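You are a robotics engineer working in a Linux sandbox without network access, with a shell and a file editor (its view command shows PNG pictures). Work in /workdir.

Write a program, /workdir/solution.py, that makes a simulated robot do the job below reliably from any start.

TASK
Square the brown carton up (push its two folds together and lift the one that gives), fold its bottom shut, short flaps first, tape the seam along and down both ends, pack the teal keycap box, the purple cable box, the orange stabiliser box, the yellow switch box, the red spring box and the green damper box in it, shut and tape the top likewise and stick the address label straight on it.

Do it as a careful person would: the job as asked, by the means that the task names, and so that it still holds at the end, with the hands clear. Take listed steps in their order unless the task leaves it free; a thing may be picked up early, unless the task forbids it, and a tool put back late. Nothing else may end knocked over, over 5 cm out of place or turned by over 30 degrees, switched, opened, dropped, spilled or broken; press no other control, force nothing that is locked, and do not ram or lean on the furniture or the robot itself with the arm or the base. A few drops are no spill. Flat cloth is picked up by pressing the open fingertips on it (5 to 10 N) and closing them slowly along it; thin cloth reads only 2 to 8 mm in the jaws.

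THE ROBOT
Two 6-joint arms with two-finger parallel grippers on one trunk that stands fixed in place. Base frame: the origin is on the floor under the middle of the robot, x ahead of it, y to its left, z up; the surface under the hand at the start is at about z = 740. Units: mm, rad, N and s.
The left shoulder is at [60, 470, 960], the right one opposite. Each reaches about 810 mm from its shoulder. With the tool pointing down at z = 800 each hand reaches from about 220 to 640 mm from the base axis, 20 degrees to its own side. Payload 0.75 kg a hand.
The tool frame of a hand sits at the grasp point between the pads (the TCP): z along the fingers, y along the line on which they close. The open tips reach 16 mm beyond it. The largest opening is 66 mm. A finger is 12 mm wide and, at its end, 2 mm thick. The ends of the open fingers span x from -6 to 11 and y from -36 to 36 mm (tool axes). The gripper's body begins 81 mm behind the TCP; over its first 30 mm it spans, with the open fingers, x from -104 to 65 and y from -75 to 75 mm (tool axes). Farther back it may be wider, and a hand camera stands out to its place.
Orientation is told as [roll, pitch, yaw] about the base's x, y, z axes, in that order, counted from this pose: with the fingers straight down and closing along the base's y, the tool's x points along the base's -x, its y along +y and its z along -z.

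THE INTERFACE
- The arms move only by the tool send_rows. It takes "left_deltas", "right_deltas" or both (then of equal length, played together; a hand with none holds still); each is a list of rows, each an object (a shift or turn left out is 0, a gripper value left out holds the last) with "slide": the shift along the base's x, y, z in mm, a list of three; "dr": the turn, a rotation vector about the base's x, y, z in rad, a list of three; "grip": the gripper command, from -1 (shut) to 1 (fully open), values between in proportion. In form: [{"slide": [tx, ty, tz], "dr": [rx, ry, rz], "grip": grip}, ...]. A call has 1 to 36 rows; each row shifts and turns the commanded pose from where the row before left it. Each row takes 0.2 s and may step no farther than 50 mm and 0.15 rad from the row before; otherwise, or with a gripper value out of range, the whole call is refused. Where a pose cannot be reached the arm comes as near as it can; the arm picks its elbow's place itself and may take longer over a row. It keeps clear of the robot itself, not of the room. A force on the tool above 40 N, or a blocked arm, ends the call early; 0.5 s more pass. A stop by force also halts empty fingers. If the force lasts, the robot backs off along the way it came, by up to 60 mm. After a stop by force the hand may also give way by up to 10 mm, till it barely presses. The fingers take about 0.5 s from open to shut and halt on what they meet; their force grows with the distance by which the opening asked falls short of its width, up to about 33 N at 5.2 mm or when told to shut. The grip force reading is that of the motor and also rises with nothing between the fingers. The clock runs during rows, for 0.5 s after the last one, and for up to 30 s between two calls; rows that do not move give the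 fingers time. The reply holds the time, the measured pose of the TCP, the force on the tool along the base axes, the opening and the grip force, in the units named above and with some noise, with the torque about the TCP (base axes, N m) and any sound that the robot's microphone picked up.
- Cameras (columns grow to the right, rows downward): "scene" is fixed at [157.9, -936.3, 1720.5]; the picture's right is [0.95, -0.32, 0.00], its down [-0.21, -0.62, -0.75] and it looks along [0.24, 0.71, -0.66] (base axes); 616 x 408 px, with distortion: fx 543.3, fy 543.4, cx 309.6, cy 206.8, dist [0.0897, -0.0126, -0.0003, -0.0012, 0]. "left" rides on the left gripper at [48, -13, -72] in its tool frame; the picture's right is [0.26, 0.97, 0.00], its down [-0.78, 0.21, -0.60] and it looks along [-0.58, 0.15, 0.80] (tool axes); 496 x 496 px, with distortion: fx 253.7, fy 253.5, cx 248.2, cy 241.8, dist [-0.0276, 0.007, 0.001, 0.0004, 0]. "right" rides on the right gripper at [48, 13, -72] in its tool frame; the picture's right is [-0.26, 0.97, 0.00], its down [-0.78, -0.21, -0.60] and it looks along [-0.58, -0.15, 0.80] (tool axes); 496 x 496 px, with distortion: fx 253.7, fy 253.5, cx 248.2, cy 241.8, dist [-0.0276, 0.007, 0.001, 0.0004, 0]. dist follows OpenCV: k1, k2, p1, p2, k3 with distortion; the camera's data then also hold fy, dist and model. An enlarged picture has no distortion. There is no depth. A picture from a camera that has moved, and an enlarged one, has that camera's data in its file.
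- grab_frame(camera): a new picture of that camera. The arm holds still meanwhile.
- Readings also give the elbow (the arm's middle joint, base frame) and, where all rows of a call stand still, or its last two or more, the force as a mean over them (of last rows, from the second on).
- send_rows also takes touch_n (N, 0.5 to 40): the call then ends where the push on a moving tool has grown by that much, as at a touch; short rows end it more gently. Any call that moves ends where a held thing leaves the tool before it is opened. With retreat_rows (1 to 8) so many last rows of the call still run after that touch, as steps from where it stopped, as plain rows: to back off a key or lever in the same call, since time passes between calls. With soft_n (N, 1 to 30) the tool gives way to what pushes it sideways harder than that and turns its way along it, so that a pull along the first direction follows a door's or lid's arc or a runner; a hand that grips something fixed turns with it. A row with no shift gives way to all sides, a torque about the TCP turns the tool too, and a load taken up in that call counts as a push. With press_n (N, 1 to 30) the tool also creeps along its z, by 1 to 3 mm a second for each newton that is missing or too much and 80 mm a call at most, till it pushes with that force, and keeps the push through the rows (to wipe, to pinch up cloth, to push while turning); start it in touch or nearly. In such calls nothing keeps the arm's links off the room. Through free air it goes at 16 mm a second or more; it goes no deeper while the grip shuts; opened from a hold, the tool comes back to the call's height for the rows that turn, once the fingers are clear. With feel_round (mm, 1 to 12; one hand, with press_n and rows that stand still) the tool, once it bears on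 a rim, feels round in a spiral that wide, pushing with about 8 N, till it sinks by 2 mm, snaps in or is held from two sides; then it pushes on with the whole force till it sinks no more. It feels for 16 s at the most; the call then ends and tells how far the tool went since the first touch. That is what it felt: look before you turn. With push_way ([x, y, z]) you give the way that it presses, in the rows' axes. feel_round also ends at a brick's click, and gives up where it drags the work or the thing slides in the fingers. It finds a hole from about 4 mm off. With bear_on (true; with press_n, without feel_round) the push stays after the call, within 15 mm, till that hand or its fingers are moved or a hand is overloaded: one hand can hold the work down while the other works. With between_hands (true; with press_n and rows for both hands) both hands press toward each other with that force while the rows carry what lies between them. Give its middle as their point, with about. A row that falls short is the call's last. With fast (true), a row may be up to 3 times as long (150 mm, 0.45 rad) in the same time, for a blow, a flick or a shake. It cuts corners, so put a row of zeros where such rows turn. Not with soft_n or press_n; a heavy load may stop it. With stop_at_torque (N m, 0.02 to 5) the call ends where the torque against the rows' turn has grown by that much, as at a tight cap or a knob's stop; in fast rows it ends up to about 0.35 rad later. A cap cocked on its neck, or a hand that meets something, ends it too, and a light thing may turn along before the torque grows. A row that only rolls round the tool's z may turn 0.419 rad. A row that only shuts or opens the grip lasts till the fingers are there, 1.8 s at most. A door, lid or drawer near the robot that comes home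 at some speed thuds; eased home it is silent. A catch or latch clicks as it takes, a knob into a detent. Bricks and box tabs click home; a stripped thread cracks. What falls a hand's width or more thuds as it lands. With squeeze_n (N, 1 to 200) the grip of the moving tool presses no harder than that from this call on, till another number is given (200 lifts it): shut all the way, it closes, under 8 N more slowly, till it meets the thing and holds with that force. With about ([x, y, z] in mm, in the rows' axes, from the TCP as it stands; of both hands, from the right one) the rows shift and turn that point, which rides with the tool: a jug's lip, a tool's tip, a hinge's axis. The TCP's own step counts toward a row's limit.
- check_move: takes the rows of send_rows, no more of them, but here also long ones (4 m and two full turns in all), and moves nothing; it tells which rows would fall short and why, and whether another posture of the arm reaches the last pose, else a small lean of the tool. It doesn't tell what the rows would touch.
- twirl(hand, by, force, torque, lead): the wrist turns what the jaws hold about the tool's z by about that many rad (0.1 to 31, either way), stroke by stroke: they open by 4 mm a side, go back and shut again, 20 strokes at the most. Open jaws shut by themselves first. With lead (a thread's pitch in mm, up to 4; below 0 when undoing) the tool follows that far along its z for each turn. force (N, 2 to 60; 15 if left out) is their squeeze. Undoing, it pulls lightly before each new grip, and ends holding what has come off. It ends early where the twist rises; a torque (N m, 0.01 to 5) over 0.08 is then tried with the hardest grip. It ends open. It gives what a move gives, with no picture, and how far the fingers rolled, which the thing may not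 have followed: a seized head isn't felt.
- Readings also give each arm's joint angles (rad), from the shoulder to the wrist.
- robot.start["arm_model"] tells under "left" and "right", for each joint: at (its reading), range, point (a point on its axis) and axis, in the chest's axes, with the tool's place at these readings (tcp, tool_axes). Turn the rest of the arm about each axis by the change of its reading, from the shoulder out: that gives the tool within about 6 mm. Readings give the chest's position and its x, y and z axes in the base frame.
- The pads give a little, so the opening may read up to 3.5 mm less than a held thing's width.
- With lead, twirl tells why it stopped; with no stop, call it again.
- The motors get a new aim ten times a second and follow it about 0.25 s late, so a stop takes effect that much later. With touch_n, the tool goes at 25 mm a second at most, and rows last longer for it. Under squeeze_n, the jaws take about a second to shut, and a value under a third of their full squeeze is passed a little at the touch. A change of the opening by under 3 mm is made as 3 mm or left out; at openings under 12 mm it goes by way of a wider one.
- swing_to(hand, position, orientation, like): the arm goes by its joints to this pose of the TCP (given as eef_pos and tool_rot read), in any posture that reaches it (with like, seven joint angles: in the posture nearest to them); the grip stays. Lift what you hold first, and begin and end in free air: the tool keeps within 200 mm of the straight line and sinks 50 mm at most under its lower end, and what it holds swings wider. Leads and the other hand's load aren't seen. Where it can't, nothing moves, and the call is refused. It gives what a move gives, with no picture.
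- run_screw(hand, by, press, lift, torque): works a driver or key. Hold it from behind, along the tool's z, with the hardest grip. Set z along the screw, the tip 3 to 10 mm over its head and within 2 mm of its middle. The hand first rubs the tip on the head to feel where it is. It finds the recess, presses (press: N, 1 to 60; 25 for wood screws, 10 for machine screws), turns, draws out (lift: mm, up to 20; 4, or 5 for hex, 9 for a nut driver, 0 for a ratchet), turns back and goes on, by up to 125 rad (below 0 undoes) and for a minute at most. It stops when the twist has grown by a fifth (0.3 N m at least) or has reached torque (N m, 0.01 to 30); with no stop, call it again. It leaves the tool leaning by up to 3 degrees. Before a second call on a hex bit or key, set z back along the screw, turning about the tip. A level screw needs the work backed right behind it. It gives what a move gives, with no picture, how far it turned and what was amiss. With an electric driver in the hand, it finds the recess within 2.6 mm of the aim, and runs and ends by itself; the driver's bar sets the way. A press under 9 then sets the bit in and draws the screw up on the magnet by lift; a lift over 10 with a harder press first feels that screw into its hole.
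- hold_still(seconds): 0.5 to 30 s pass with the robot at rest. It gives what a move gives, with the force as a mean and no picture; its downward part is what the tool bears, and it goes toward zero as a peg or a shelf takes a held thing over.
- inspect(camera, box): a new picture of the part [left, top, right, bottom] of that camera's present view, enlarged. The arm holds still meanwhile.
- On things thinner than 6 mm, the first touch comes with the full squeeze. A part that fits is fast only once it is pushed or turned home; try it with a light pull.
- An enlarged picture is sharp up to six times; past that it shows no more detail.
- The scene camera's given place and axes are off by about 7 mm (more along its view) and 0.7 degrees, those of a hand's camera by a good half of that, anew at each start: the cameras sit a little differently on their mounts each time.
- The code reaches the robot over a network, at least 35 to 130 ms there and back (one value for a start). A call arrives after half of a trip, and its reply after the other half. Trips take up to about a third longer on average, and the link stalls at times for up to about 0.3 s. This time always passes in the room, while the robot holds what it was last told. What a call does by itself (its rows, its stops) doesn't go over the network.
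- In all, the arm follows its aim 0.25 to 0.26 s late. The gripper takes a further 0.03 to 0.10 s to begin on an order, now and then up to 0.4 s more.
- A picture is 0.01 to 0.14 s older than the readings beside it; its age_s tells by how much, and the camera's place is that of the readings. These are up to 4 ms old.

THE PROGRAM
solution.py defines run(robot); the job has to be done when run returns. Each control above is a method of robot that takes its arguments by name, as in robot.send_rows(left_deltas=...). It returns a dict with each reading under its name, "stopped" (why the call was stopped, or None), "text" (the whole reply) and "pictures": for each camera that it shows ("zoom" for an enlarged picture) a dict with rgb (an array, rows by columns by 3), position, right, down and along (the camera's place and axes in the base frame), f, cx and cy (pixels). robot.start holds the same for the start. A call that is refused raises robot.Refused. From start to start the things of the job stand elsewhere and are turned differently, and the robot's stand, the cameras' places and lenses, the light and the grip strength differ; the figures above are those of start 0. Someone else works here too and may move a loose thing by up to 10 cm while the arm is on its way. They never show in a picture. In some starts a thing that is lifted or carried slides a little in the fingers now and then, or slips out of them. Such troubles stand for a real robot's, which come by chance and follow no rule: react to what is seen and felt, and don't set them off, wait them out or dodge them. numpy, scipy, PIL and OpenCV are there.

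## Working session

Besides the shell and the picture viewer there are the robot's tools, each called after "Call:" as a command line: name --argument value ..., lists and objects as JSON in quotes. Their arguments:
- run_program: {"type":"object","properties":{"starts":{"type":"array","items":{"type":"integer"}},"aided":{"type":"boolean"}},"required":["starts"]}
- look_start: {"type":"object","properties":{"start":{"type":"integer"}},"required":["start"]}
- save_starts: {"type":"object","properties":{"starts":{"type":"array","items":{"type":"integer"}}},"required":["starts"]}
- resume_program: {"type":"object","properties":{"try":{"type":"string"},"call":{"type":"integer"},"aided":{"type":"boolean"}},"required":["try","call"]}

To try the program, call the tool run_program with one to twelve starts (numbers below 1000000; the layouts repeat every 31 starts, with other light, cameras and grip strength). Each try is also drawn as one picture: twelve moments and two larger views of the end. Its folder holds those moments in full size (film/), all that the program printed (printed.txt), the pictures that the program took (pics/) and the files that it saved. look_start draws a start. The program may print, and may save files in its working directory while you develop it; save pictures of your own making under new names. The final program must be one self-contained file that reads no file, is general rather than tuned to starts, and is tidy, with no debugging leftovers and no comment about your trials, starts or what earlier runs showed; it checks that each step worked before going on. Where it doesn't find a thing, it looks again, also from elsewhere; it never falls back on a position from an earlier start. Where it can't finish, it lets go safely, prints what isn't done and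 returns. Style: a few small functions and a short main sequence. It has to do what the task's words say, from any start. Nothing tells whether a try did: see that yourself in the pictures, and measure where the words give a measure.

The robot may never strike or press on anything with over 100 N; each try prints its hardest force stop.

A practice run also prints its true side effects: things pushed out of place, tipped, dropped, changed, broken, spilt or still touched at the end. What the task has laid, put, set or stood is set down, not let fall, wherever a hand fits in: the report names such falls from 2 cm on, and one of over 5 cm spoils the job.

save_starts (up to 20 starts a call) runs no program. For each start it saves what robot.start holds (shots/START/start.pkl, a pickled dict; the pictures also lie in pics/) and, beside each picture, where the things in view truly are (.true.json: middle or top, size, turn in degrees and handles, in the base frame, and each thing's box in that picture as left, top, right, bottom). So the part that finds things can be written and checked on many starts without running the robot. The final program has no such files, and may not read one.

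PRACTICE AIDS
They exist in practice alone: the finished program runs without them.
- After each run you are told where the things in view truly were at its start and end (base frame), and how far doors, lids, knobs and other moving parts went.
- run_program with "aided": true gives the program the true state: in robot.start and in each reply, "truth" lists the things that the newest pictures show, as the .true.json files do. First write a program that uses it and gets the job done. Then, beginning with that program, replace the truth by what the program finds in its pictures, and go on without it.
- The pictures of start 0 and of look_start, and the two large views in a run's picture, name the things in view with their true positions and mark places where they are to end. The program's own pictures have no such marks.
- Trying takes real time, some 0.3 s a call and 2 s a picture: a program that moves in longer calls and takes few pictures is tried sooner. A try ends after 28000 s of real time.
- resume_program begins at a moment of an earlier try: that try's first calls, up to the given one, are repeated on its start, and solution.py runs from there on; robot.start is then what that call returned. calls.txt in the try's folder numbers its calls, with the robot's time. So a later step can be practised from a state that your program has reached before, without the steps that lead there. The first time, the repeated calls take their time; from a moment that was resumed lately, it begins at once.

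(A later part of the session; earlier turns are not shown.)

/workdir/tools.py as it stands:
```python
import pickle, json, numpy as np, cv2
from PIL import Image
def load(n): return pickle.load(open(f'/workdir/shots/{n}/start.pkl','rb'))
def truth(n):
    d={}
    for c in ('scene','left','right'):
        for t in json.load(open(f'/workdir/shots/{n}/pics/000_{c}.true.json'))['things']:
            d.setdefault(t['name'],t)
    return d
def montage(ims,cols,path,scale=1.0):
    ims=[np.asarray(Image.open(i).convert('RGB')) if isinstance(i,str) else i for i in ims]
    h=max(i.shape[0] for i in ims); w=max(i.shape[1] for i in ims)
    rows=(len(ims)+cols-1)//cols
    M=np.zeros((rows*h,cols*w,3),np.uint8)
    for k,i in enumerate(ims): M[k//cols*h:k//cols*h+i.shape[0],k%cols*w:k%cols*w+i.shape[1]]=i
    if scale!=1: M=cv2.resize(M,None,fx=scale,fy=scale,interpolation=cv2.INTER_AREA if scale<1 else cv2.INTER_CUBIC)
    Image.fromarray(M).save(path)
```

Call:
run_program --starts '[18,12,5,20,15,26]' --aided true

```text
start 18: the program ran to its end; ended at 704 s after 308 calls; force stops 0; side effects: none; picture: runs/092_start18/film.png
truly, at the start (base frame, mm): brown carton middle [426.0, -24.0, 742.0], turned -101.0 degrees; teal keycap box middle [305.0, 229.0, 758.0], turned -162.0 degrees; brown carton inside top [384.0, -16.0, 823.0], turned -101.0 degrees; purple cable box middle [423.0, 200.0, 758.0], turned -156.0 degrees; orange stabiliser box middle [627.0, -110.0, 758.0], turned -27.0 degrees; yellow switch box middle [634.0, 213.0, 758.0], turned 19.0 degrees; red spring box middle [604.0, 334.0, 758.0], turned 84.0 degrees; green damper box middle [538.0, 241.0, 758.0], turned 18.0 degrees; address label middle [486.0, -563.0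, 815.0], turned -89.0 degrees; brown carton back bottom flap middle [308.0, -164.0, 751.0], turned to 0.0 degrees (shut 90.0, open 0.0); brown carton back wall middle [395.0, -181.0, 751.0], turned to 178.0 degrees (shut 90.0, open 0.0); brown carton right bottom flap middle [305.0, -199.0, 745.0], turned to -0.0 degrees (shut 90.0, open 0.0); brown carton right wall middle [388.0, -216.0, 745.0], turned to 2.0 degrees (shut 90.0, open 0.0); brown carton left bottom flap middle [349.0, 27.0, 748.0], turned to 0.0 degrees (shut 90.0, open 0.0); brown carton front bottom flap middle [339.0, -7.0, 742.0], turned to 0.0 degrees (shut 90.0, open 0.0); brown carton left wall middle [433.0, 10.0, 748.0], turned to 2.0 degrees (shut 90.0, open 0.0)
truly, at the end (base frame, mm): brown carton middle [350.0, -97.0, 869.0], turned -22.0 degrees; teal keycap box middle [364.0, 337.0, 758.0], turned -180.0 degrees; orange stabiliser box middle [466.0, 339.0, 758.0], turned 0.0 degrees; yellow switch box middle [634.0, 213.0, 758.0], turned 19.0 degrees; red spring box middle [604.0, 334.0, 758.0], turned 84.0 degrees; green damper box middle [538.0, 241.0, 758.0], turned 18.0 degrees; address label middle [486.0, -563.0, 815.0], turned -89.0 degrees; palm cover middle [541.0, 465.0, 752.0], turned -95.0 degrees; click button middle [611.0, 443.0, 758.0], turned -90.0 degrees; click button middle [611.0, 487.0, 758.0], turned -90.0 degrees; button holder middle [611.0, 465.0, 747.0], turned -90.0 degrees; trackball ball middle [681.0, 465.0, 766.0], turned -90.0 degrees; ball stand middle [681.0, 465.0, 744.0], turned -90.0 degrees; trackball base middle [631.0, 610.0, 754.0], turned -90.0 degrees; label feeder middle [512.0, -563.0, 777.0], turned -89.0 degrees; blue tape gun middle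 [539.0, -461.0, 786.0], turned 0.0 degrees
truly, parts that move: brown carton back bottom flap turns from 90 (shut) to 0 (open) degrees: 0 at the start, -2 to 90.3 on the way, 90.3 at the end; brown carton back wall turns from 90 (shut) to 0 (open) degrees: 178 at the start, 45 to 178 on the way, 92.4 at the end; brown carton right bottom flap turns from 90 (shut) to 0 (open) degrees: -0 at the start, -0 to 149.5 on the way, 90 at the end; brown carton right wall turns from 90 (shut) to 0 (open) degrees: 2 at the start, 2 to 135 on the way, 87.6 at the end; brown carton left bottom flap turns from 90 (shut) to 0 (open) degrees: 0 at the start, 0 to 149.1 on the way, 90 at the end; brown carton front bottom flap turns from 90 (shut) to 0 (open) degrees: 0 at the start, 0 to 90.3 on the way, 90.3 at the end; brown carton left wall turns from 90 (shut) to 0 (open) degrees: 2 at the start, 2 to 96.6 on the way, 87.6 at the end; brown carton back top flap turns from 90 (shut) to 0 (open) degrees: 0 at the start, 0 to 1 on the way, 1 at the end
b88 rb89
  300 == 5 fold the short flaps done at call 130
  327   carton [383. -20. 870. -22.] skew 88 [ 1. 92. -1. 92.] [0.93, 0.0] | err [ 1.75 -1.05  0.83] [-0.01 -0.04 -0.33] skew 88 bb0 fb0 lb88 rb89
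  360   carton [382. -22. 869. -22.] skew 88 [53. 92. 53. 92.] [0.91, 0.73, 0.75, 0.57] | err [ 1.53 -0.78  0.25] [ 0.1  -0.03 -0.18] skew 88 bb52 fb52 ft0 lb89 rb89
  360 == 6 fold the long flaps done at call 152
  381   carton [382. -22. 869. -22.] skew 88 [52. 92. 53. 92.] [0.9] | err [ 1.45 -0.97  0.27] [ 0.03  0.04 -0.05] skew 88 bb52 fb52 lb89
  443    >> 180 heard: snap
  452   carton [382. -22. 870. -22.] skew 88 [90. 92. 90. 92.] [0.84, 0.79] | err [ 1.46 -1.33  0.52] [-0.01  0.    0.29] skew 88 bb90 fb90 lb90 rb90
  457 == 7 tape the bottom done at call 185
  472    >> 187 heard: thud
  472    >> 187 stopped in row 29 (right hand): the held thing left the tool; the commanded pose is now the measured one
  472 MISHAP at call 187 put:150 < put_back:165 < return_gun:419
Mishap: stopped in row 29 (right hand): the held thing left the tool
  480   carton [381. -22. 870. -22.] skew 88 [90. 92. 90. 92.] [0.74] | err [ 1.09 -1.47  0.72] [-0.01 -0.   -0.3 ] skew 88 bb90 fb90 lb90 rb90
  512 MISHAP at call 208 require:15 < search:72 < recover:228
Mishap: found no gun thing
  520   carton [381. -22. 870. -22.] skew 88 [90. 92. 90. 92.] [0.85] | err [ 1.21 -1.31  1.24] [-0.13 -0.03 -0.25] skew 88 bb90 bt1 fb90 lb90 rb90
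  550 MISHAP at call 228 require:15 < search:72 < recover:228
Mishap: found no gun thing
  558   carton [381. -22. 870. -22.] skew 88 [90. 92. 90. 92.] [0.86] | err [ 1.39 -1.15  0.92] [-0.07 -0.07 -0.23] skew 88 bb90 fb90 lb90 rb90
  589 MISHAP at call 248 require:15 < search:72 < recover:228
Mishap: found no gun thing
  597   carton [381. -22. 870. -22.] skew 88 [90. 92. 90. 92.] [0.88] | err [ 1.31 -1.44  0.91] [-0.07 -0.07 -0.24] skew 88 bb90 fb90 lb90 rb90
  628 MISHAP at call 268 require:15 < search:72 < recover:228
Mishap: found no gun thing
  635   carton [381. -22. 870. -22.] skew 88 [90. 92. 90. 92.] [0.88] | err [ 1.16 -1.29  0.92] [-0.07 -0.07 -0.21] skew 88 bb90 fb90 lb90 rb90
  665 MISHAP at call 288 require:15 < search:72 < recover:228
Mishap: found no gun thing
  673   carton [381. -22. 870. -22.] skew 88 [90. 92. 90. 92.] [0.89] | err [ 1.32 -1.2   0.86] [-0.07 -0.07 -0.24] skew 88 bb90 fb90 lb90 rb90
  704 MISHAP at call 308 require:15 < search:72 < recover:228
Mishap: found no gun thing
  704 GAVE UP put the tape gun back

start 12: the program ran to its end; ended at 1189 s after 461 calls; force stops 0; side effects: none; picture: runs/092_start12/film.png
truly, at the start (base frame, mm): brown carton middle [524.0, 73.0, 742.0], turned -163.0 degrees; teal keycap box middle [346.0, 283.0, 758.0], turned -144.0 degrees; brown carton inside top [512.0, 113.0, 823.0], turned -163.0 degrees; purple cable box middle [615.0, 509.0, 758.0], turned -100.0 degrees; orange stabiliser box middle [439.0, 274.0, 758.0], turned -85.0 degrees; yellow switch box middle [345.0, 422.0, 758.0], turned -5.0 degrees; red spring box middle [653.0, 287.0, 758.0], turned 126.0 degrees; green damper box middle [501.0, 375.0, 758.0], turned -115.0 degrees; address label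 middle [633.0, -396.0, 815.0], turned -82.0 degrees; brown carton right wall middle [338.0, 15.0, 745.0], turned to 2.0 degrees (shut 90.0, open 0.0); brown carton back wall middle [372.0, 26.0, 751.0], turned to 178.0 degrees (shut 90.0, open 0.0); brown carton right top flap middle [363.0, -66.0, 745.0], turned to -0.0 degrees (shut 90.0, open 0.0); brown carton back top flap middle [398.0, -59.0, 751.0], turned to 0.0 degrees (shut 90.0, open 0.0); brown carton front bottom flap middle [498.0, 158.0, 742.0], turned to 0.0 degrees (shut 90.0, open 0.0); brown carton back bottom flap middle [345.0, 110.0, 751.0], turned to 0.0 degrees (shut 90.0, open 0.0); brown carton left bottom flap middle [533.0, 164.0, 748.0], turned to 0.0 degrees (shut 90.0, open 0.0)
truly, at the end (base frame, mm): brown carton middle [349.0, -30.0, 790.0], turned 158.0 degrees; address label middle [384.0, 1.0, 840.0], turned -113.0 degrees
truly, parts that move: brown carton right wall turns from 90 (shut) to 0 (open) degrees: 2 at the start, 2 to 135 on the way, 87.6 at the end; brown carton back wall turns from 90 (shut) to 0 (open) degrees: 178 at the start, 45 to 178 on the way, 92.4 at the end; brown carton right top flap turns from 90 (shut) to 0 (open) degrees: -0 at the start, -0.1 to 148.4 on the way, 89.9 at the end; brown carton back top flap turns from 90 (shut) to 0 (open) degrees: 0 at the start, -96.2 to 90.3 on the way, 90.1 at the end; brown carton front bottom flap turns from 90 (shut) to 0 (open) degrees: 0 at the start, 0 to 90.3 on the way, 90 at the end; brown carton back bottom flap turns from 90 (shut) to 0 (open) degrees: 0 at the start, -2.3 to 90.3 on the way, 90 at the end; brown carton left bottom flap turns from 90 (shut) to 0 (open) degrees: 0 at the start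, 0 to 149.2 on the way, 89.7 at the end; brown carton right bottom flap turns from 90 (shut) to 0 (open) degrees: -0 at the start, -0 to 149.6 on the way, 89.7 at the end
n back done at call 228
  583 peered at call 230
  594 peered at call 233
  654   carton [364.  38. 790. -15.] skew 92 [ 1. -0. -2.  0.] [0.86, 0.25] | err [-0.09  1.85  0.23] [0.01 0.04 0.33] skew 88 bb90 bt0 fb90 lb89
  654 == 9 turn the carton over done at call 246
  691   carton [364.  40. 792. -15.] skew 92 [-58.   0. -54.  -0.] [0.79, 0.61, 0.5, 0.39] | err [1.02 2.87 1.76] [ 0.08 -0.08  0.52] skew 88 bt-55 fb90 ft-57 rb89
  691 == 10 open it wide done at call 256
  707   carton [367.  41. 791. -15.] skew 93 [-60.   0. -53.  -2.] [0.87] | err [3.4  4.23 1.19] [ 0.01 -0.03 -0.29] skew 87 bt-55 ft-57
  720 == 11 pack the teal box done at call 272
  735   carton [369.  49. 790. -15.] skew 93 [-58.  -1. -52.  -2.] [0.84]
  750 == 12 pack the purple box done at call 288
  770   carton [369.  50. 789. -15.] skew 92 [-57.  -1. -49.  -1.] [0.92] | err [ 1.88  5.38 -0.98] [-0.26  0.28  0.65] skew 86 ft-57
  784 == 13 pack the orange box done at call 305
  798   carton [375.  49. 789. -15.] skew 92 [-57.  -1. -49.  -1.] [0.91] | err [ 3.92  4.28 -0.99] [-0.04  0.01 -0.04] skew 88 ft-57 lt0
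  812 == 14 pack the yellow box done at call 321
  850   carton [376.  51. 789. -16.] skew 92 [-57.  -3. -49.  -1.] [0.9] | err [ 2.33  4.04 -1.08] [ 0.03 -0.01  0.26] skew 88 bt-55 ft-57 lt-1
  864 == 15 pack the red box done at call 351
  878   carton [376.  51. 789. -16.] skew 92 [-57.  -3. -48.  -1.] [0.88] | err [ 2.31  4.53 -1.31] [0.04 0.03 0.53] skew 87 bt-55 ft-57
  891 == 16 pack the green box done at call 367
  895   carton [375.  50. 790. -16.] skew 92 [-57.  -2. -53.  -0.] [0.76] | err [1.38 3.31 0.54] [ 0.02 -0.09  0.52] skew 88 bt-55 ft-57 lt-1 rb89
  976   carton [380.  47. 790. -22.] skew 93 [49. 92. 51. 92.] [0.86, 0.75, 0.6, 0.46] | err [0.78 2.11 0.44] [ 0.04 -0.08  0.22] skew 88 bt51 fb90 ft48 lt88 rb89 rt88
  976 == 17 shut the top done at call 388
  995   carton [380.  47. 790. -22.] skew 93 [48. 92. 52. 92.] [0.84] | err [ 0.45  1.63 -0.09] [0.05 0.07 0.26] skew 88 bt51 ft48 lb89 lt88 rt88
 1055    >> 416 heard: rip, snap
 1064   carton [379.  48. 791. -22.] skew 92 [90. 92. 90. 92.] [0.76, 0.74] | err [0.   2.07 1.06] [ 0.01 -0.01  0.31] skew 88 bt90 ft90 lt90 rt90
 1069 == 18 tape the top done at call 421
 1074   seat gun [ 1.  1. -6.] [ 1. -7.  2.]
 1082 == 19 put the tape gun back done at call 427
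 1140 == 20 stick the label on done at call 447
 1169 == 21 smooth it down done at call 455
 1172 peered at call 457
 1182 peered at call 460
 1188 END

start 5: the program ran to its end; ended at 432 s after 172 calls; force stops 0; side effects: post gun is still touched; picture: runs/092_start5/film.png
truly, at the start (base frame, mm): brown carton middle [351.0, 134.0, 742.0], turned -90.0 degrees; teal keycap box middle [361.0, 358.0, 758.0], turned 1.0 degrees; brown carton inside top [309.0, 134.0, 823.0], turned -90.0 degrees; purple cable box middle [460.0, 324.0, 758.0], turned -112.0 degrees; orange stabiliser box middle [566.0, 410.0, 758.0], turned 97.0 degrees; yellow switch box middle [692.0, 445.0, 758.0], turned 4.0 degrees; red spring box middle [462.0, 434.0, 758.0], turned 151.0 degrees; green damper box middle [331.0, 439.0, 758.0], turned 68.0 degrees; address label middle [524.0, -386.0, 815.0], turned -90.0 degrees; brown carton back bottom flap middle [260.0, -25.0, 751.0], turned to 0.0 degrees (shut 90.0, open 0.0); brown carton back wall middle [349.0, -26.0, 751.0], turned to 178.0 degrees (shut 90.0, open 0.0); brown carton right bottom flap middle [264.0, -60.0, 745.0], turned to -0.0 degrees (shut 90.0, open 0.0); brown carton right wall middle [349.0, -61.0, 745.0], turned to 2.0 degrees (shut 90.0, open 0.0); brown carton back top flap middle [438.0, -27.0, 751.0], turned to 0.0 degrees (shut 90.0, open 0.0); brown carton front bottom flap middle [262.0, 135.0, 742.0], turned to 0.0 degrees (shut 90.0, open 0.0); brown carton right top flap middle [434.0, -62.0, 745.0], turned to -0.0 degrees (shut 90.0, open 0.0)
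truly, at the end (base frame, mm): brown carton middle [356.0, -91.0, 869.0], turned -22.0 degrees; teal keycap box middle [414.0, 527.0, 758.0], turned 89.0 degrees; brown carton inside top [386.0, -15.0, 911.0], turned -22.0 degrees; purple cable box middle [477.0, 530.0, 758.0], turned -90.0 degrees; orange stabiliser box middle [566.0, 410.0, 758.0], turned 97.0 degrees; yellow switch box middle [692.0, 445.0, 758.0], turned 4.0 degrees; red spring box middle [348.0, 535.0, 758.0], turned 90.0 degrees; green damper box middle [331.0, 439.0, 758.0], turned 68.0 degrees; address label middle [524.0, -386.0, 815.0], turned -90.0 degrees; blue tape gun middle [162.0, 67.0, 1083.0], turned -22.0 degrees; brown carton back bottom flap middle [408.0, 20.0, 917.0], turned to 90.3 degrees (shut 90.0, open 0.0); brown carton left bottom flap middle [318.0, 10.0, 913.0], turned to 90.0 degrees (shut 90.0, open 0.0); brown carton back wall middle [423.0, 58.0, 869.0], turned to 92.4 degrees (shut 90.0, open 0.0); brown carton left wall middle [281.0, 27.0, 869.0], turned to 87.6 degrees (shut 90.0, open 0.0); brown carton front bottom flap middle [371.0, -54.0, 917.0], turned to 90.3 degrees (shut 90.0, open 0.0); brown carton right bottom flap middle [461.0, -43.0, 913.0], turned to 90.0 degrees (shut 90.0, open 0.0)
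truly, parts that move: brown carton back bottom flap turns from 90 (shut) to 0 (open) degrees: 0 at the start, -2.3 to 90.3 on the way, 90.3 at the end; brown carton back wall turns from 90 (shut) to 0 (open) degrees: 178 at the start, 45 to 178 on the way, 92.4 at the end; brown carton right bottom flap turns from 90 (shut) to 0 (open) degrees: -0 at the start, -0 to 149.3 on the way, 90 at the end; brown carton right wall turns from 90 (shut) to 0 (open) degrees: 2 at the start, 2 to 135 on the way, 87.6 at the end; brown carton back top flap turns from 90 (shut) to 0 (open) degrees: 0 at the start, 0 to 0.4 on the way, 0.4 at the end; brown carton front bottom flap turns from 90 (shut) to 0 (open) degrees: 0 at the start, 0 to 90.3 on the way, 90.3 at the end; brown carton right top flap turns from 90 (shut) to 0 (open) degrees: -0 at the start, -0 to -0 on the way, 0 at the end; brown carton left wall turns from 90 (shut) to 0 (open) degrees: 2 at the start, 2 to 97 on the way, 87.6 at the end
. 827. -90.] skew 2 [-0. -0. -0. -0.] [0.84, 0.23] | err [-6.09  2.18  3.97] [-0.12 -0.15  0.32] skew 2 fb0 ft0
  142   feel right 0.2
  170   carton [394. 193. 825. -90.] skew 31 [-0. -0. -0. -0.] [0.82, 0.26, 0.43] | err [-6.64  2.66  1.02] [-0.23 -0.03  0.44] skew 30 
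  211   carton [398.  54. 825. -89.] skew 91 [-0. -0. -0. -0.] [0.78, 0.38, 0.31, 0.24] | err [-4.9   2.31  1.46] [-0.09  0.01  0.15] skew 91 
  211 == 3 square the carton up done at call 95
  222    >> 98 right hand out of reach, approached as far as the arm can: row 2 (row 2: the arm would meet the robot's body; short by 10.0 mm and
  238   carton [388.  19. 870. -91.] skew 88 [-2.  1. -1. -0.] [0.93, 0.24] | err [-4.41  1.    1.32] [-0.01 -0.01  0.11] skew 88 bb0 fb0
  238 == 4 stand it on its top done at call 108
  274   carton [388.  22. 871. -91.] skew 88 [-2. 92. -0. 92.] [0.9, 0.81, 0.83, 0.73] | err [-4.26  2.56  1.96] [ 0.05 -0.01  0.01] skew 88 bb0 fb0 lb88 rb88
  274 == 5 fold the short flaps done at call 117
  300   carton [382. -14. 871. -22.] skew 88 [ 1. 92. -1. 92.] [0.85, 0.18] | err [-3.95  2.27  1.66] [-0.01 -0.07  0.07] skew 88 bb0 fb0 lb88 rb88
  335   carton [381. -14. 870. -21.] skew 88 [52. 92. 52. 92.] [0.89, 0.66, 0.75, 0.5] | err [-4.72  1.88  1.11] [ 0.08 -0.05  0.33] skew 87 bb52 fb52 ft0 lb90 rb90
  335 == 6 fold the long flaps done at call 139
  354   carton [382. -14. 871. -22.] skew 88 [52. 92. 54. 92.] [0.9] | err [-4.87  2.36  1.9 ] [0.14 0.   0.05] skew 87 bb52 fb52 ft0 rb90
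  423    >> 168 heard: snap
  432   carton [383. -14. 871. -22.] skew 89 [53. 92. 63. 92.] [0.79, 0.81] | err [-3.34  1.58  1.53] [ 0.   -0.02  0.15] skew 87 bb90 fb90 lb90 rb90
  432 MISHAP at call 172 require:15 < tape:412
Mishap: the tape does not hold the flaps down
  432 MISHAP at call 172 put:150 < put_back:165 < let_go:180 < recover:224
Mishap: the right arm finds no clear way
  432 MISHAP at call 172 put:150 < put_back:165 < let_go:180 < recover:224
Mishap: the right arm finds no clear way
  432 MISHAP at call 172 put:150 < put_back:165 < let_go:180 < recover:224
Mishap: the right arm finds no clear way
  432 MISHAP at call 172 put:150 < put_back:165 < let_go:180 < recover:224
Mishap: the right arm finds no clear way
  432 MISHAP at call 172 put:150 < put_back:165 < let_go:180 < recover:224
Mishap: the right arm finds no clear way
  432 MISHAP at call 172 put:150 < put_back:165 < let_go:180 < recover:224
Mishap: the right arm finds no clear way
  432 GAVE UP tape the bottom

start 20: the program ran to its end; ended at 1040 s after 397 calls; force stops 7, the hardest at 40 N; side effects: none; picture: runs/092_start20/film.png
truly, at the start (base frame, mm): brown carton middle [449.0, 211.0, 742.0], turned -97.0 degrees; teal keycap box middle [322.0, 424.0, 758.0], turned 151.0 degrees; brown carton inside top [408.0, 216.0, 823.0], turned -97.0 degrees; purple cable box middle [452.0, 508.0, 758.0], turned 168.0 degrees; orange stabiliser box middle [681.0, 502.0, 758.0], turned -174.0 degrees; yellow switch box middle [452.0, 590.0, 758.0], turned -33.0 degrees; red spring box middle [658.0, 410.0, 758.0], turned -45.0 degrees; green damper box middle [441.0, 397.0, 758.0], turned 152.0 degrees; address label middle [607.0, -336.0, 815.0], turned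 -73.0 degrees; brown carton back bottom flap middle [341.0, 63.0, 751.0], turned to 0.0 degrees (shut 90.0, open 0.0); brown carton back wall middle [429.0, 52.0, 751.0], turned to 178.0 degrees (shut 90.0, open 0.0); brown carton front bottom flap middle [361.0, 222.0, 742.0], turned to 0.0 degrees (shut 90.0, open 0.0); brown carton left bottom flap middle [370.0, 256.0, 748.0], turned to 0.0 degrees (shut 90.0, open 0.0); brown carton back top flap middle [518.0, 41.0, 751.0], turned to 0.0 degrees (shut 90.0, open 0.0); brown carton left wall middle [454.0, 246.0, 748.0], turned to 2.0 degrees (shut 90.0, open 0.0); blue tape gun middle [469.0, -170.0, 769.0], turned 9.0 degrees
truly, at the end (base frame, mm): brown carton middle [343.0, 4.0, 790.0], turned 157.0 degrees; teal keycap box middle [447.0, 88.0, 765.0], turned 155.0 degrees; purple cable box middle [425.0, 28.0, 765.0], turned -25.0 degrees; yellow switch box middle [444.0, 93.0, 801.0], turned 154.0 degrees; red spring box middle [424.0, 30.0, 801.0], turned 153.0 degrees; green damper box middle [372.0, 83.0, 799.0], turned 66.0 degrees; address label middle [607.0, -336.0, 815.0], turned -73.0 degrees; brown carton front top flap middle [350.0, 23.0, 874.0], turned to 29.3 degrees (shut 90.0, open 0.0); brown carton back top flap middle [389.0, 130.0, 866.0], turned to 47.4 degrees (shut 90.0, open 0.0); brown carton back wall middle [401.0, 157.0, 790.0], turned to 92.0 degrees (shut 90.0, open 0.0); brown carton left top flap middle [442.0, 50.0, 836.0], turned to 88.0 degrees (shut 90.0, open 0.0); brown carton right top flap middle [302.0, 111.0, 835.0], turned to 88.6 degrees (shut 90.0, open 0.0); brown carton front bottom flap middle [358.0, 42.0, 742.0], turned to 90.0 degrees (shut 90.0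, open 0.0); brown carton back bottom flap middle [385.0, 120.0, 742.0], turned to 90.0 degrees (shut 90.0, open 0.0); brown carton right wall middle [264.0, 126.0, 790.0], turned to 88.0 degrees (shut 90.0, open 0.0); brown carton left bottom flap middle [442.0, 50.0, 745.0], turned to 89.7 degrees (shut 90.0, open 0.0)
truly, parts that move: brown carton back bottom flap turns from 90 (shut) to 0 (open) degrees: 0 at the start, -1.9 to 90.3 on the way, 90 at the end; brown carton back wall turns from 90 (shut) to 0 (open) degrees: 178 at the start, 45 to 178 on the way, 92 at the end; brown carton front bottom flap turns from 90 (shut) to 0 (open) degrees: 0 at the start, 0 to 90.3 on the way, 90 at the end; brown carton left bottom flap turns from 90 (shut) to 0 (open) degrees: 0 at the start, 0 to 149.2 on the way, 89.7 at the end; brown carton back top flap turns from 90 (shut) to 0 (open) degrees: 0 at the start, -96.9 to 87.5 on the way, 47.4 at the end; brown carton left wall turns from 90 (shut) to 0 (open) degrees: 2 at the start, 2 to 96.8 on the way, 88 at the end; brown carton left top flap turns from 90 (shut) to 0 (open) degrees: 0 at the start, 0 to 99.8 on the way, 88 at the end; brown carton right bottom flap turns from 90 (shut) to 0 (open) degrees: -0 at the start, -0 to 149.3 on the way, 89.7 at the end
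e tool passed its limit at 40 N (the readings are from after the stop)
  909   carton [376.  81. 791. -23.] skew 92 [30. 92. 46. 92.] [0.31, 0.88] | err [1.47 1.66 1.31] [ 0.06 -0.09  0.19] skew 88 bt47 fb90 ft29 lt88 rb89 rt88
  921    >> 359 stopped in row 6 (right hand): the force on the tool passed its limit at 40 N (the readings are from after the stop); the commande
  921 MISHAP at call 359 move_carton:428 < tape:387
Mishap: stopped in row 6 (right hand): the force on the tool passed its limit at 40 N (the readings are from after the stop)
  937   carton [376.  81. 791. -22.] skew 92 [30. 92. 46. 92.] [0.6, 0.84] | err [1.79 1.79 0.96] [ 0.06 -0.09  0.31] skew 88 bt47 fb90 ft29 lt88 rb89 rt88
  950    >> 368 stopped in row 6 (right hand): the force on the tool passed its limit at 40 N (the readings are from after the stop); the commande
  950 MISHAP at call 368 move_carton:428 < tape:387
Mishap: stopped in row 6 (right hand): the force on the tool passed its limit at 40 N (the readings are from after the stop)
  966   carton [376.  81. 791. -23.] skew 92 [30. 92. 46. 92.] [0.3, 0.84] | err [2.   1.73 0.91] [ 0.06 -0.09  0.19] skew 88 bt47 fb90 ft29 lt88 rb89 rt88
  978    >> 377 stopped in row 6 (right hand): the force on the tool passed its limit at 40 N (the readings are from after the stop); the commande
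  978 MISHAP at call 377 move_carton:428 < tape:387
Mishap: stopped in row 6 (right hand): the force on the tool passed its limit at 40 N (the readings are from after the stop)
  994   carton [376.  81. 791. -23.] skew 92 [30. 92. 46. 92.] [0.4, 0.86] | err [1.78 1.57 1.02] [ 0.06 -0.09  0.22] skew 88 bt47 fb90 ft29 lt88 rb89 rt88
 1006    >> 386 stopped in row 6 (right hand): the force on the tool passed its limit at 40 N (the readings are from after the stop); the commande
 1006 MISHAP at call 386 move_carton:428 < tape:387
Mishap: stopped in row 6 (right hand): the force on the tool passed its limit at 40 N (the readings are from after the stop)
 1022   carton [376.  81. 791. -23.] skew 92 [30. 92. 46. 92.] [0.29, 0.84] | err [1.79 1.51 1.37] [ 0.06 -0.09  0.12] skew 88 bt47 fb90 ft29 lt88 rb89 rt88
 1034    >> 395 stopped in row 6 (right hand): the force on the tool passed its limit at 40 N (the readings are from after the stop); the commande
 1034 MISHAP at call 395 move_carton:428 < tape:387
Mishap: stopped in row 6 (right hand): the force on the tool passed its limit at 40 N (the readings are from after the stop)
 1034 GAVE UP tape the top

start 15: the program ran to its end; ended at 1171 s after 458 calls; force stops 0; side effects: none; picture: runs/092_start15/film.png
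truly, at the start (base frame, mm): brown carton middle [337.0, 50.0, 742.0], turned -80.0 degrees; teal keycap box middle [364.0, 450.0, 758.0], turned -78.0 degrees; brown carton inside top [295.0, 43.0, 823.0], turned -80.0 degrees; purple cable box middle [413.0, 316.0, 758.0], turned 62.0 degrees; orange stabiliser box middle [583.0, -22.0, 758.0], turned -175.0 degrees; yellow switch box middle [597.0, 218.0, 758.0], turned -54.0 degrees; red spring box middle [317.0, 301.0, 758.0], turned 35.0 degrees; green damper box middle [476.0, 453.0, 758.0], turned 51.0 degrees; address label middle [395.0, -432.0, 815.0], turned -69.0 degrees; brown carton front bottom flap middle [249.0, 35.0, 742.0], turned to 0.0 degrees (shut 90.0, open 0.0); brown carton left bottom flap middle [247.0, 70.0, 748.0], turned to 0.0 degrees (shut 90.0, open 0.0); brown carton left wall middle [331.0, 84.0, 748.0], turned to 2.0 degrees (shut 90.0, open 0.0); brown carton back bottom flap middle [276.0, -123.0, 751.0], turned to 0.0 degrees (shut 90.0, open 0.0); brown carton back wall middle [363.0, -108.0, 751.0], turned to 178.0 degrees (shut 90.0, open 0.0); brown carton front top flap middle [424.0, 64.0, 742.0], turned to 0.0 degrees (shut 90.0, open 0.0); brown carton left top flap middle [415.0, 98.0, 748.0], turned to 0.0 degrees (shut 90.0, open 0.0)
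truly, at the end (base frame, mm): brown carton middle [351.0, -36.0, 790.0], turned 161.0 degrees; address label middle [385.0, -3.0, 840.0], turned -109.0 degrees; label feeder middle [419.0, -423.0, 777.0], turned -69.0 degrees; blue tape gun middle [467.0, -292.0, 769.0], turned -4.0 degrees
truly, parts that move: brown carton front bottom flap turns from 90 (shut) to 0 (open) degrees: 0 at the start, 0 to 90.3 on the way, 90 at the end; brown carton left bottom flap turns from 90 (shut) to 0 (open) degrees: 0 at the start, 0 to 149.1 on the way, 89.7 at the end; brown carton left wall turns from 90 (shut) to 0 (open) degrees: 2 at the start, 2 to 96.1 on the way, 87.6 at the end; brown carton back bottom flap turns from 90 (shut) to 0 (open) degrees: 0 at the start, -1.6 to 90.3 on the way, 90 at the end; brown carton back wall turns from 90 (shut) to 0 (open) degrees: 178 at the start, 45 to 178 on the way, 92.4 at the end; brown carton front top flap turns from 90 (shut) to 0 (open) degrees: 0 at the start, -98.6 to 90.3 on the way, 90.2 at the end; brown carton left top flap turns from 90 (shut) to 0 (open) degrees: 0 at the start, 0 to 99.9 on the way, 89.9 at the end; brown carton back top flap turns from 90 (shut) to 0 (open) degrees: 0 at the start, -96.5 to 90.3 on the way, 90.1 at the end
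 hand out of reach, approached as far as the arm can: row 24 (row 24: the arm can't take that pose from this posture; short by
  669   carton [362.  39. 792. -13.] skew 92 [-58.   1. -55.   0.] [0.7, 0.6, 0.55, 0.43] | err [-3.56  6.23  1.93] [ 0.06 -0.07  0.78] skew 88 bt-55 fb90 ft-57 rb89
  669 == 10 open it wide done at call 266
  687   carton [362.  40. 790. -14.] skew 92 [-57.  -0. -52.  -0.] [0.93] | err [-3.07  7.49 -0.15] [-0.06  0.02  0.3 ] skew 88 ft-57
  709 == 11 pack the teal box done at call 283
  724   carton [364.  48. 789. -14.] skew 92 [-57.  -1. -51.  -0.] [0.87] | err [-3.38  7.18 -1.03] [ 0.05 -0.02  0.64] skew 88 bt-55 ft-56
  739 == 12 pack the purple box done at call 299
  755   carton [364.  48. 789. -14.] skew 92 [-57.  -1. -50.  -0.] [0.94] | err [-3.88  7.02 -1.3 ] [-0.08  0.05  0.56] skew 88 bb90 bt-55 ft-57
  770 == 13 pack the orange box done at call 315
  789   carton [370.  46. 789. -14.] skew 92 [-57.  -1. -49.  -0.] [0.92] | err [-3.75  7.36 -0.9 ] [0.01 0.02 0.61] skew 88 bt-55 ft-57
  812 == 14 pack the yellow box done at call 332
  827   carton [371.  47. 789. -13.] skew 92 [-57.  -1. -50.  -0.] [0.95] | err [-2.94  7.83 -1.85] [-0.29  0.28  0.89] skew 87 ft-57
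  840 == 15 pack the red box done at call 348
  855   carton [371.  47. 789. -13.] skew 92 [-57.  -1. -50.  -0.] [0.89]
  868 == 16 pack the green box done at call 364
  874   carton [370.  47. 790. -13.] skew 92 [-57.  -0. -54.   0.] [0.8] | err [-3.19  6.48  0.5 ] [ 0.01 -0.09  0.73] skew 88 bt-55 ft-57 rb89
  955   carton [374.  46. 790. -18.] skew 92 [49. 92. 52. 92.] [0.91, 0.8, 0.69, 0.51] | err [-3.58  5.07  0.31] [0.   0.   0.49] skew 88 bb90 bt50 fb90 ft48 lt88 rt88
  955 == 17 shut the top done at call 385
  964   note gun [ 466. -283.  769.] err [5.4  1.35 0.  ] 1.0
  974   carton [375.  46. 791. -18.] skew 92 [49. 92. 54. 92.] [0.92] | err [-3.03  6.08  0.92] [0.01 0.05 0.72] skew 87 bt50 ft48 rt88
 1036    >> 413 heard: rip, snap
 1045   carton [373.  47. 792. -18.] skew 92 [90. 92. 90. 92.] [0.76, 0.7] | err [-4.27  5.63  1.77] [-0.    0.01  0.72] skew 88 bt90 ft90 lt90 rt90
 1049 == 18 tape the top done at call 418
 1062 == 19 put the tape gun back done at call 424
 1072   note label [ 395. -428.  819.] err [ 6.56 -1.49  3.8 ] 0.4
 1074   note label [ 395. -428.  819.] err [ 6.7  -1.49  3.72] 0.5
 1122 == 20 stick the label on done at call 444
 1151 == 21 smooth it down done at call 452
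 1155 peered at call 454
 1165 peered at call 457
 1171 END

start 26: the program ran to its end; ended at 1022 s after 397 calls; force stops 0; side effects: none; picture: runs/092_start26/film.png
truly, at the start (base frame, mm): brown carton middle [394.0, 87.0, 742.0], turned -78.0 degrees; teal keycap box middle [316.0, 281.0, 758.0], turned -75.0 degrees; brown carton inside top [352.0, 78.0, 823.0], turned -78.0 degrees; purple cable box middle [439.0, 335.0, 758.0], turned -88.0 degrees; orange stabiliser box middle [558.0, 277.0, 758.0], turned 45.0 degrees; yellow switch box middle [316.0, 409.0, 758.0], turned 178.0 degrees; red spring box middle [456.0, 442.0, 758.0], turned -121.0 degrees; green damper box middle [587.0, 424.0, 758.0], turned 1.0 degrees; address label middle [448.0, -440.0, 815.0], turned -87.0 degrees; brown carton front bottom flap middle [307.0, 68.0, 742.0], turned to 0.0 degrees (shut 90.0, open 0.0); brown carton left bottom flap middle [303.0, 103.0, 748.0], turned to 0.0 degrees (shut 90.0, open 0.0); brown carton back bottom flap middle [341.0, -88.0, 751.0], turned to 0.0 degrees (shut 90.0, open 0.0); brown carton left wall middle [386.0, 121.0, 748.0], turned to 2.0 degrees (shut 90.0, open 0.0); brown carton back wall middle [428.0, -69.0, 751.0], turned to 178.0 degrees (shut 90.0, open 0.0); brown carton left top flap middle [469.0, 139.0, 748.0], turned to 0.0 degrees (shut 90.0, open 0.0); brown carton front top flap middle [480.0, 106.0, 742.0], turned to 0.0 degrees (shut 90.0, open 0.0)
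truly, at the end (base frame, mm): brown carton middle [360.0, -45.0, 790.0], turned 163.0 degrees; address label middle [392.0, -8.0, 840.0], turned -107.0 degrees; label feeder middle [474.0, -439.0, 777.0], turned -87.0 degrees; blue tape gun middle [426.0, -270.0, 769.0], turned 4.0 degrees
truly, parts that move: brown carton front bottom flap turns from 90 (shut) to 0 (open) degrees: 0 at the start, 0 to 90.3 on the way, 90 at the end; brown carton left bottom flap turns from 90 (shut) to 0 (open) degrees: 0 at the start, 0 to 149.5 on the way, 89.7 at the end; brown carton back bottom flap turns from 90 (shut) to 0 (open) degrees: 0 at the start, -2 to 90.3 on the way, 90 at the end; brown carton left wall turns from 90 (shut) to 0 (open) degrees: 2 at the start, 2 to 96.6 on the way, 87.6 at the end; brown carton back wall turns from 90 (shut) to 0 (open) degrees: 178 at the start, 45 to 178 on the way, 92.4 at the end; brown carton left top flap turns from 90 (shut) to 0 (open) degrees: 0 at the start, -1.5 to 100.1 on the way, 89.9 at the end; brown carton front top flap turns from 90 (shut) to 0 (open) degrees: 0 at the start, -95.9 to 90.3 on the way, 90.2 at the end; brown carton right bottom flap turns from 90 (shut) to 0 (open) degrees: -0 at the start, -0 to 149.1 on the way, 89.7 at the end
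approached as far as the arm can: row 22 (row 22: the arm can't take that pose from this posture; short by
  520   carton [369.  36. 791. -14.] skew 92 [-56.  -1. -59.  -1.] [0.71, 0.58, 0.51, 0.42] | err [2.12 2.22 0.9 ] [ 0.09 -0.09  0.07] skew 88 bt-58 fb90 ft-55 rb89
  520 == 10 open it wide done at call 192
  536   carton [369.  36. 789. -14.] skew 92 [-55.  -1. -55.  -1.] [0.85]
  554 == 11 pack the teal box done at call 209
  573   carton [371.  39. 788. -14.] skew 92 [-55.  -1. -54.  -1.] [0.91] | err [ 2.15  1.67 -2.06] [-0.06  0.02 -0.07] skew 88 ft-55
  592 == 12 pack the purple box done at call 227
  607   carton [371.  38. 788. -14.] skew 92 [-55.  -1. -54.  -1.] [0.88] | err [ 1.3   1.99 -2.22] [-0.   -0.    0.11] skew 88 bt-58 ft-55
  621 == 13 pack the orange box done at call 243
  635   carton [380.  37. 788. -14.] skew 92 [-55.  -2. -54.  -1.] [0.9] | err [ 1.47  1.97 -2.12] [ 0.04 -0.03  0.15] skew 88 bt-58 ft-55
  652 == 14 pack the yellow box done at call 260
  657 MISHAP at call 264 require:15 < recheck:80 < approach:132 < take:140 < pack:448 < <lambda>:532
Mishap: the red thing is gone
  663   carton [380.  37. 790. -14.] skew 92 [-56.  -3. -58.  -0.] [0.71] | err [1.68 2.13 0.13] [ 0.03 -0.11 -0.13] skew 88 bt-58 ft-55 lt-1 rb89
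  680   carton [380.  36. 789. -14.] skew 92 [-56.  -3. -56.  -0.] [0.87] | err [ 1.75  2.16 -1.08] [-0.03  0.01 -0.01] skew 88 ft-55 lt-1
  694 == 15 pack the red box done at call 286
  713   carton [380.  36. 789. -14.] skew 92 [-55.  -3. -54.  -1.] [0.89]
  725 == 16 pack the green box done at call 303
  730   carton [380.  37. 790. -14.] skew 92 [-56.  -3. -59.  -0.] [0.71] | err [1.42 2.27 0.38] [ 0.   -0.11 -0.04] skew 88 bt-58 ft-55 lt-1 rb89
  810   carton [384.  32. 791. -17.] skew 93 [50. 92. 50. 92.] [0.82, 0.72, 0.52, 0.5] | err [ 0.25 -1.07  0.82] [0.02 0.   0.51] skew 88 bb90 bt49 fb90 ft49 lt88 rt88
  810 == 17 shut the top done at call 324
  829   carton [382.  34. 793. -17.] skew 92 [50. 92. 52. 92.] [0.97] | err [-2.18  1.45  3.02] [ 0.04 -0.01  0.43] skew 87 bt49 ft49 lt88 rt88
  889    >> 352 heard: snap
  898   carton [383.  37. 794. -18.] skew 92 [90. 92. 90. 92.] [0.9, 0.83] | err [0.14 3.05 4.11] [ 0.02 -0.    0.  ] skew 88 bt90 ft90 lt90 rt90
  902 == 18 tape the top done at call 357
  915 == 19 put the tape gun back done at call 363
  974 == 20 stick the label on done at call 383
 1002 == 21 smooth it down done at call 391
 1005 peered at call 393
 1015 peered at call 396
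 1022 END
```

```bash
cd /workdir; ls runs | tail -7; for s in 18 12 5 20 15 26; do echo "-- $s"; grep -E "feel|>>|MISHAP|seat|note" runs/092_start$s/printed.txt | cut -c1-150 | awk '!s[substr($0,7,40)]++' | head -16; done
```

```text
091_start8
092_start12
092_start15
092_start18
092_start20
092_start26
092_start5
-- 18
   82   seat purple [ 1. -1.  9.] [ 0. -4. -1.]
  170   feel right -0.1
  443    >> 180 heard: snap
  472    >> 187 heard: thud
  472    >> 187 stopped in row 29 (right hand): the held thing left the tool; the commanded pose is now the measured one
  472 MISHAP at call 187 put:150 < put_back:165 < return_gun:419
  512 MISHAP at call 208 require:15 < search:72 < recover:228
  550 MISHAP at call 228 require:15 < search:72 < recover:228
  589 MISHAP at call 248 require:15 < search:72 < recover:228
  628 MISHAP at call 268 require:15 < search:72 < recover:228
  665 MISHAP at call 288 require:15 < search:72 < recover:228
  704 MISHAP at call 308 require:15 < search:72 < recover:228
-- 12
  159   feel right 0.1
  438    >> 174 heard: snap
  448 MISHAP at call 178 require:15 < tape:412
  552    >> 217 heard: snap
  573   seat gun [ 1.  1. -5.] [ 2. -7.  2.]
 1055    >> 416 heard: rip, snap
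 1074   seat gun [ 1.  1. -6.] [ 1. -7.  2.]
-- 5
   84   seat teal [-1.  0.  7.] [ 0. -3. -1.]
  142   feel right 0.2
  222    >> 98 right hand out of reach, approached as far as the arm can: row 2 (row 2: the arm would meet the robot's body; short by 10.0 mm and
  423    >> 168 heard: snap
  432 MISHAP at call 172 require:15 < tape:412
  432 MISHAP at call 172 put:150 < put_back:165 < let_go:180 < recover:224
-- 20
  124   feel right 2.0
  394    >> 152 heard: snap
  438    >> 169 right hand out of reach, approached as far as the arm can: row 15 (row 15: the arm can't take that pose from this posture; short b
  708   seat red [-1.  2.  7.] [-2.  0.  0.]
  865    >> 341 stopped in row 6 (right hand): the force on the tool passed its limit at 40 N (the readings are from after the stop); the commande
  865 MISHAP at call 341 move_carton:428 < tape:387
  893    >> 350 stopped in row 6 (right hand): the force on the tool passed its limit at 40 N (the readings are from after the stop); the commande
  893 MISHAP at call 350 move_carton:428 < tape:387
  921    >> 359 stopped in row 6 (right hand): the force on the tool passed its limit at 40 N (the readings are from after the stop); the commande
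  921 MISHAP at call 359 move_carton:428 < tape:387
  950    >> 368 stopped in row 6 (right hand): the force on the tool passed its limit at 40 N (the readings are from after the stop); the commande
  950 MISHAP at call 368 move_carton:428 < tape:387
  978    >> 377 stopped in row 6 (right hand): the force on the tool passed its limit at 40 N (the readings are from after the stop); the commande
  978 MISHAP at call 377 move_carton:428 < tape:387
 1006    >> 386 stopped in row 6 (right hand): the force on the tool passed its limit at 40 N (the readings are from after the stop); the commande
 1006 MISHAP at call 386 move_carton:428 < tape:387
-- 15
   26   note gun [ 467. -281.  769.] err [5.8 1.8 0. ] 1.5
   26   note label [ 395. -426.  818.] err [7.  0.7 2.9] 0.3
  103   note orange [585. -16. 756.] err [ 8.4  0.6 -2. ] 0.5
  105   note orange [582. -15. 759.] err [5.7 1.9 0.5] 0.7
  111 MISHAP at call 56 require:15 < take:142 < carry:202 < clear_room:254
  120    >> 58 heard: thud
  126   note orange [549. -16. 756.] err [ 5.03  3.06 -2.36] 0.2
  131   note orange [550. -18. 758.] err [ 6.06  0.84 -0.14] 0.2
  132   note orange [551. -18. 756.] err [ 6.37  0.25 -1.68] 0.0
  137 MISHAP at call 70 require:15 < take:142 < carry:202 < clear_room:254
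  144    >> 72 heard: thud
  148   note orange [532. -38. 756.] err [ 5.06  2.26 -1.8 ] 0.3
  153   note orange [534. -40. 758.] err [ 6.48  0.75 -0.27] 0.9
  155   note orange [534. -40. 757.] err [ 6.78  0.57 -0.95] 0.8
  160 MISHAP at call 84 require:15 < take:142 < carry:202 < clear_room:254
  172   note orange [512. -19. 760.] err [ 4.09  5.38 -4.89] -7.6
-- 26
  116   feel right -0.4
  385    >> 153 heard: snap
  449    >> 174 right hand out of reach, approached as far as the arm can: row 24 (row 24: the arm can't take that pose from this posture; short b
  490    >> 183 left hand out of reach, approached as far as the arm can: row 22 (row 22: the arm can't take that pose from this posture; short by
  657 MISHAP at call 264 require:15 < recheck:80 < approach:132 < take:140 < pack:448 < <lambda>:532
  889    >> 352 heard: snap
```

```bash
cd /workdir; python3 - <<'EOF'
from tools import *
import glob
f=[]
for s in (12,15,26): f+=sorted(glob.glob(f'runs/092_start{s}/pics/*zoom*.png'))
print(f); montage(f,4,'tmp/m.png',0.45)
EOF
```

```text
['runs/092_start12/pics/273_zoom.png', 'runs/092_start12/pics/276_zoom.png', 'runs/092_start12/pics/513_zoom.png', 'runs/092_start12/pics/516_zoom.png', 'runs/092_start15/pics/280_zoom.png', 'runs/092_start15/pics/284_zoom.png', 'runs/092_start15/pics/507_zoom.png', 'runs/092_start15/pics/511_zoom.png', 'runs/092_start26/pics/201_zoom.png', 'runs/092_start26/pics/205_zoom.png', 'runs/092_start26/pics/444_zoom.png', 'runs/092_start26/pics/448_zoom.png']
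```

```bash
cd /workdir; wc -l src/*; ls; ls runs | tail -20
```

```text
      0 src/__pycache__
    404 src/a_core.py
    283 src/b_see.py
    104 src/c_things.py
    177 src/d_ways.py
    546 src/e_job.py
   1514 total
__pycache__
build.py
core.py
dev.py
dev_solution.py
dry.py
dv.py
harness.py
kin.py
mm.py
old
pics
runs
see.py
shots
solution.py
src
start0
tmp
tools.py
087_start12
087_start18
087_start25
087_start8
088_start8
089_start8
090_start1
090_start12
090_start18
090_start8
091_start1
091_start11
091_start25
091_start8
092_start12
092_start15
092_start18
092_start20
092_start26
092_start5wc: src/__pycache__: Is a directory
```

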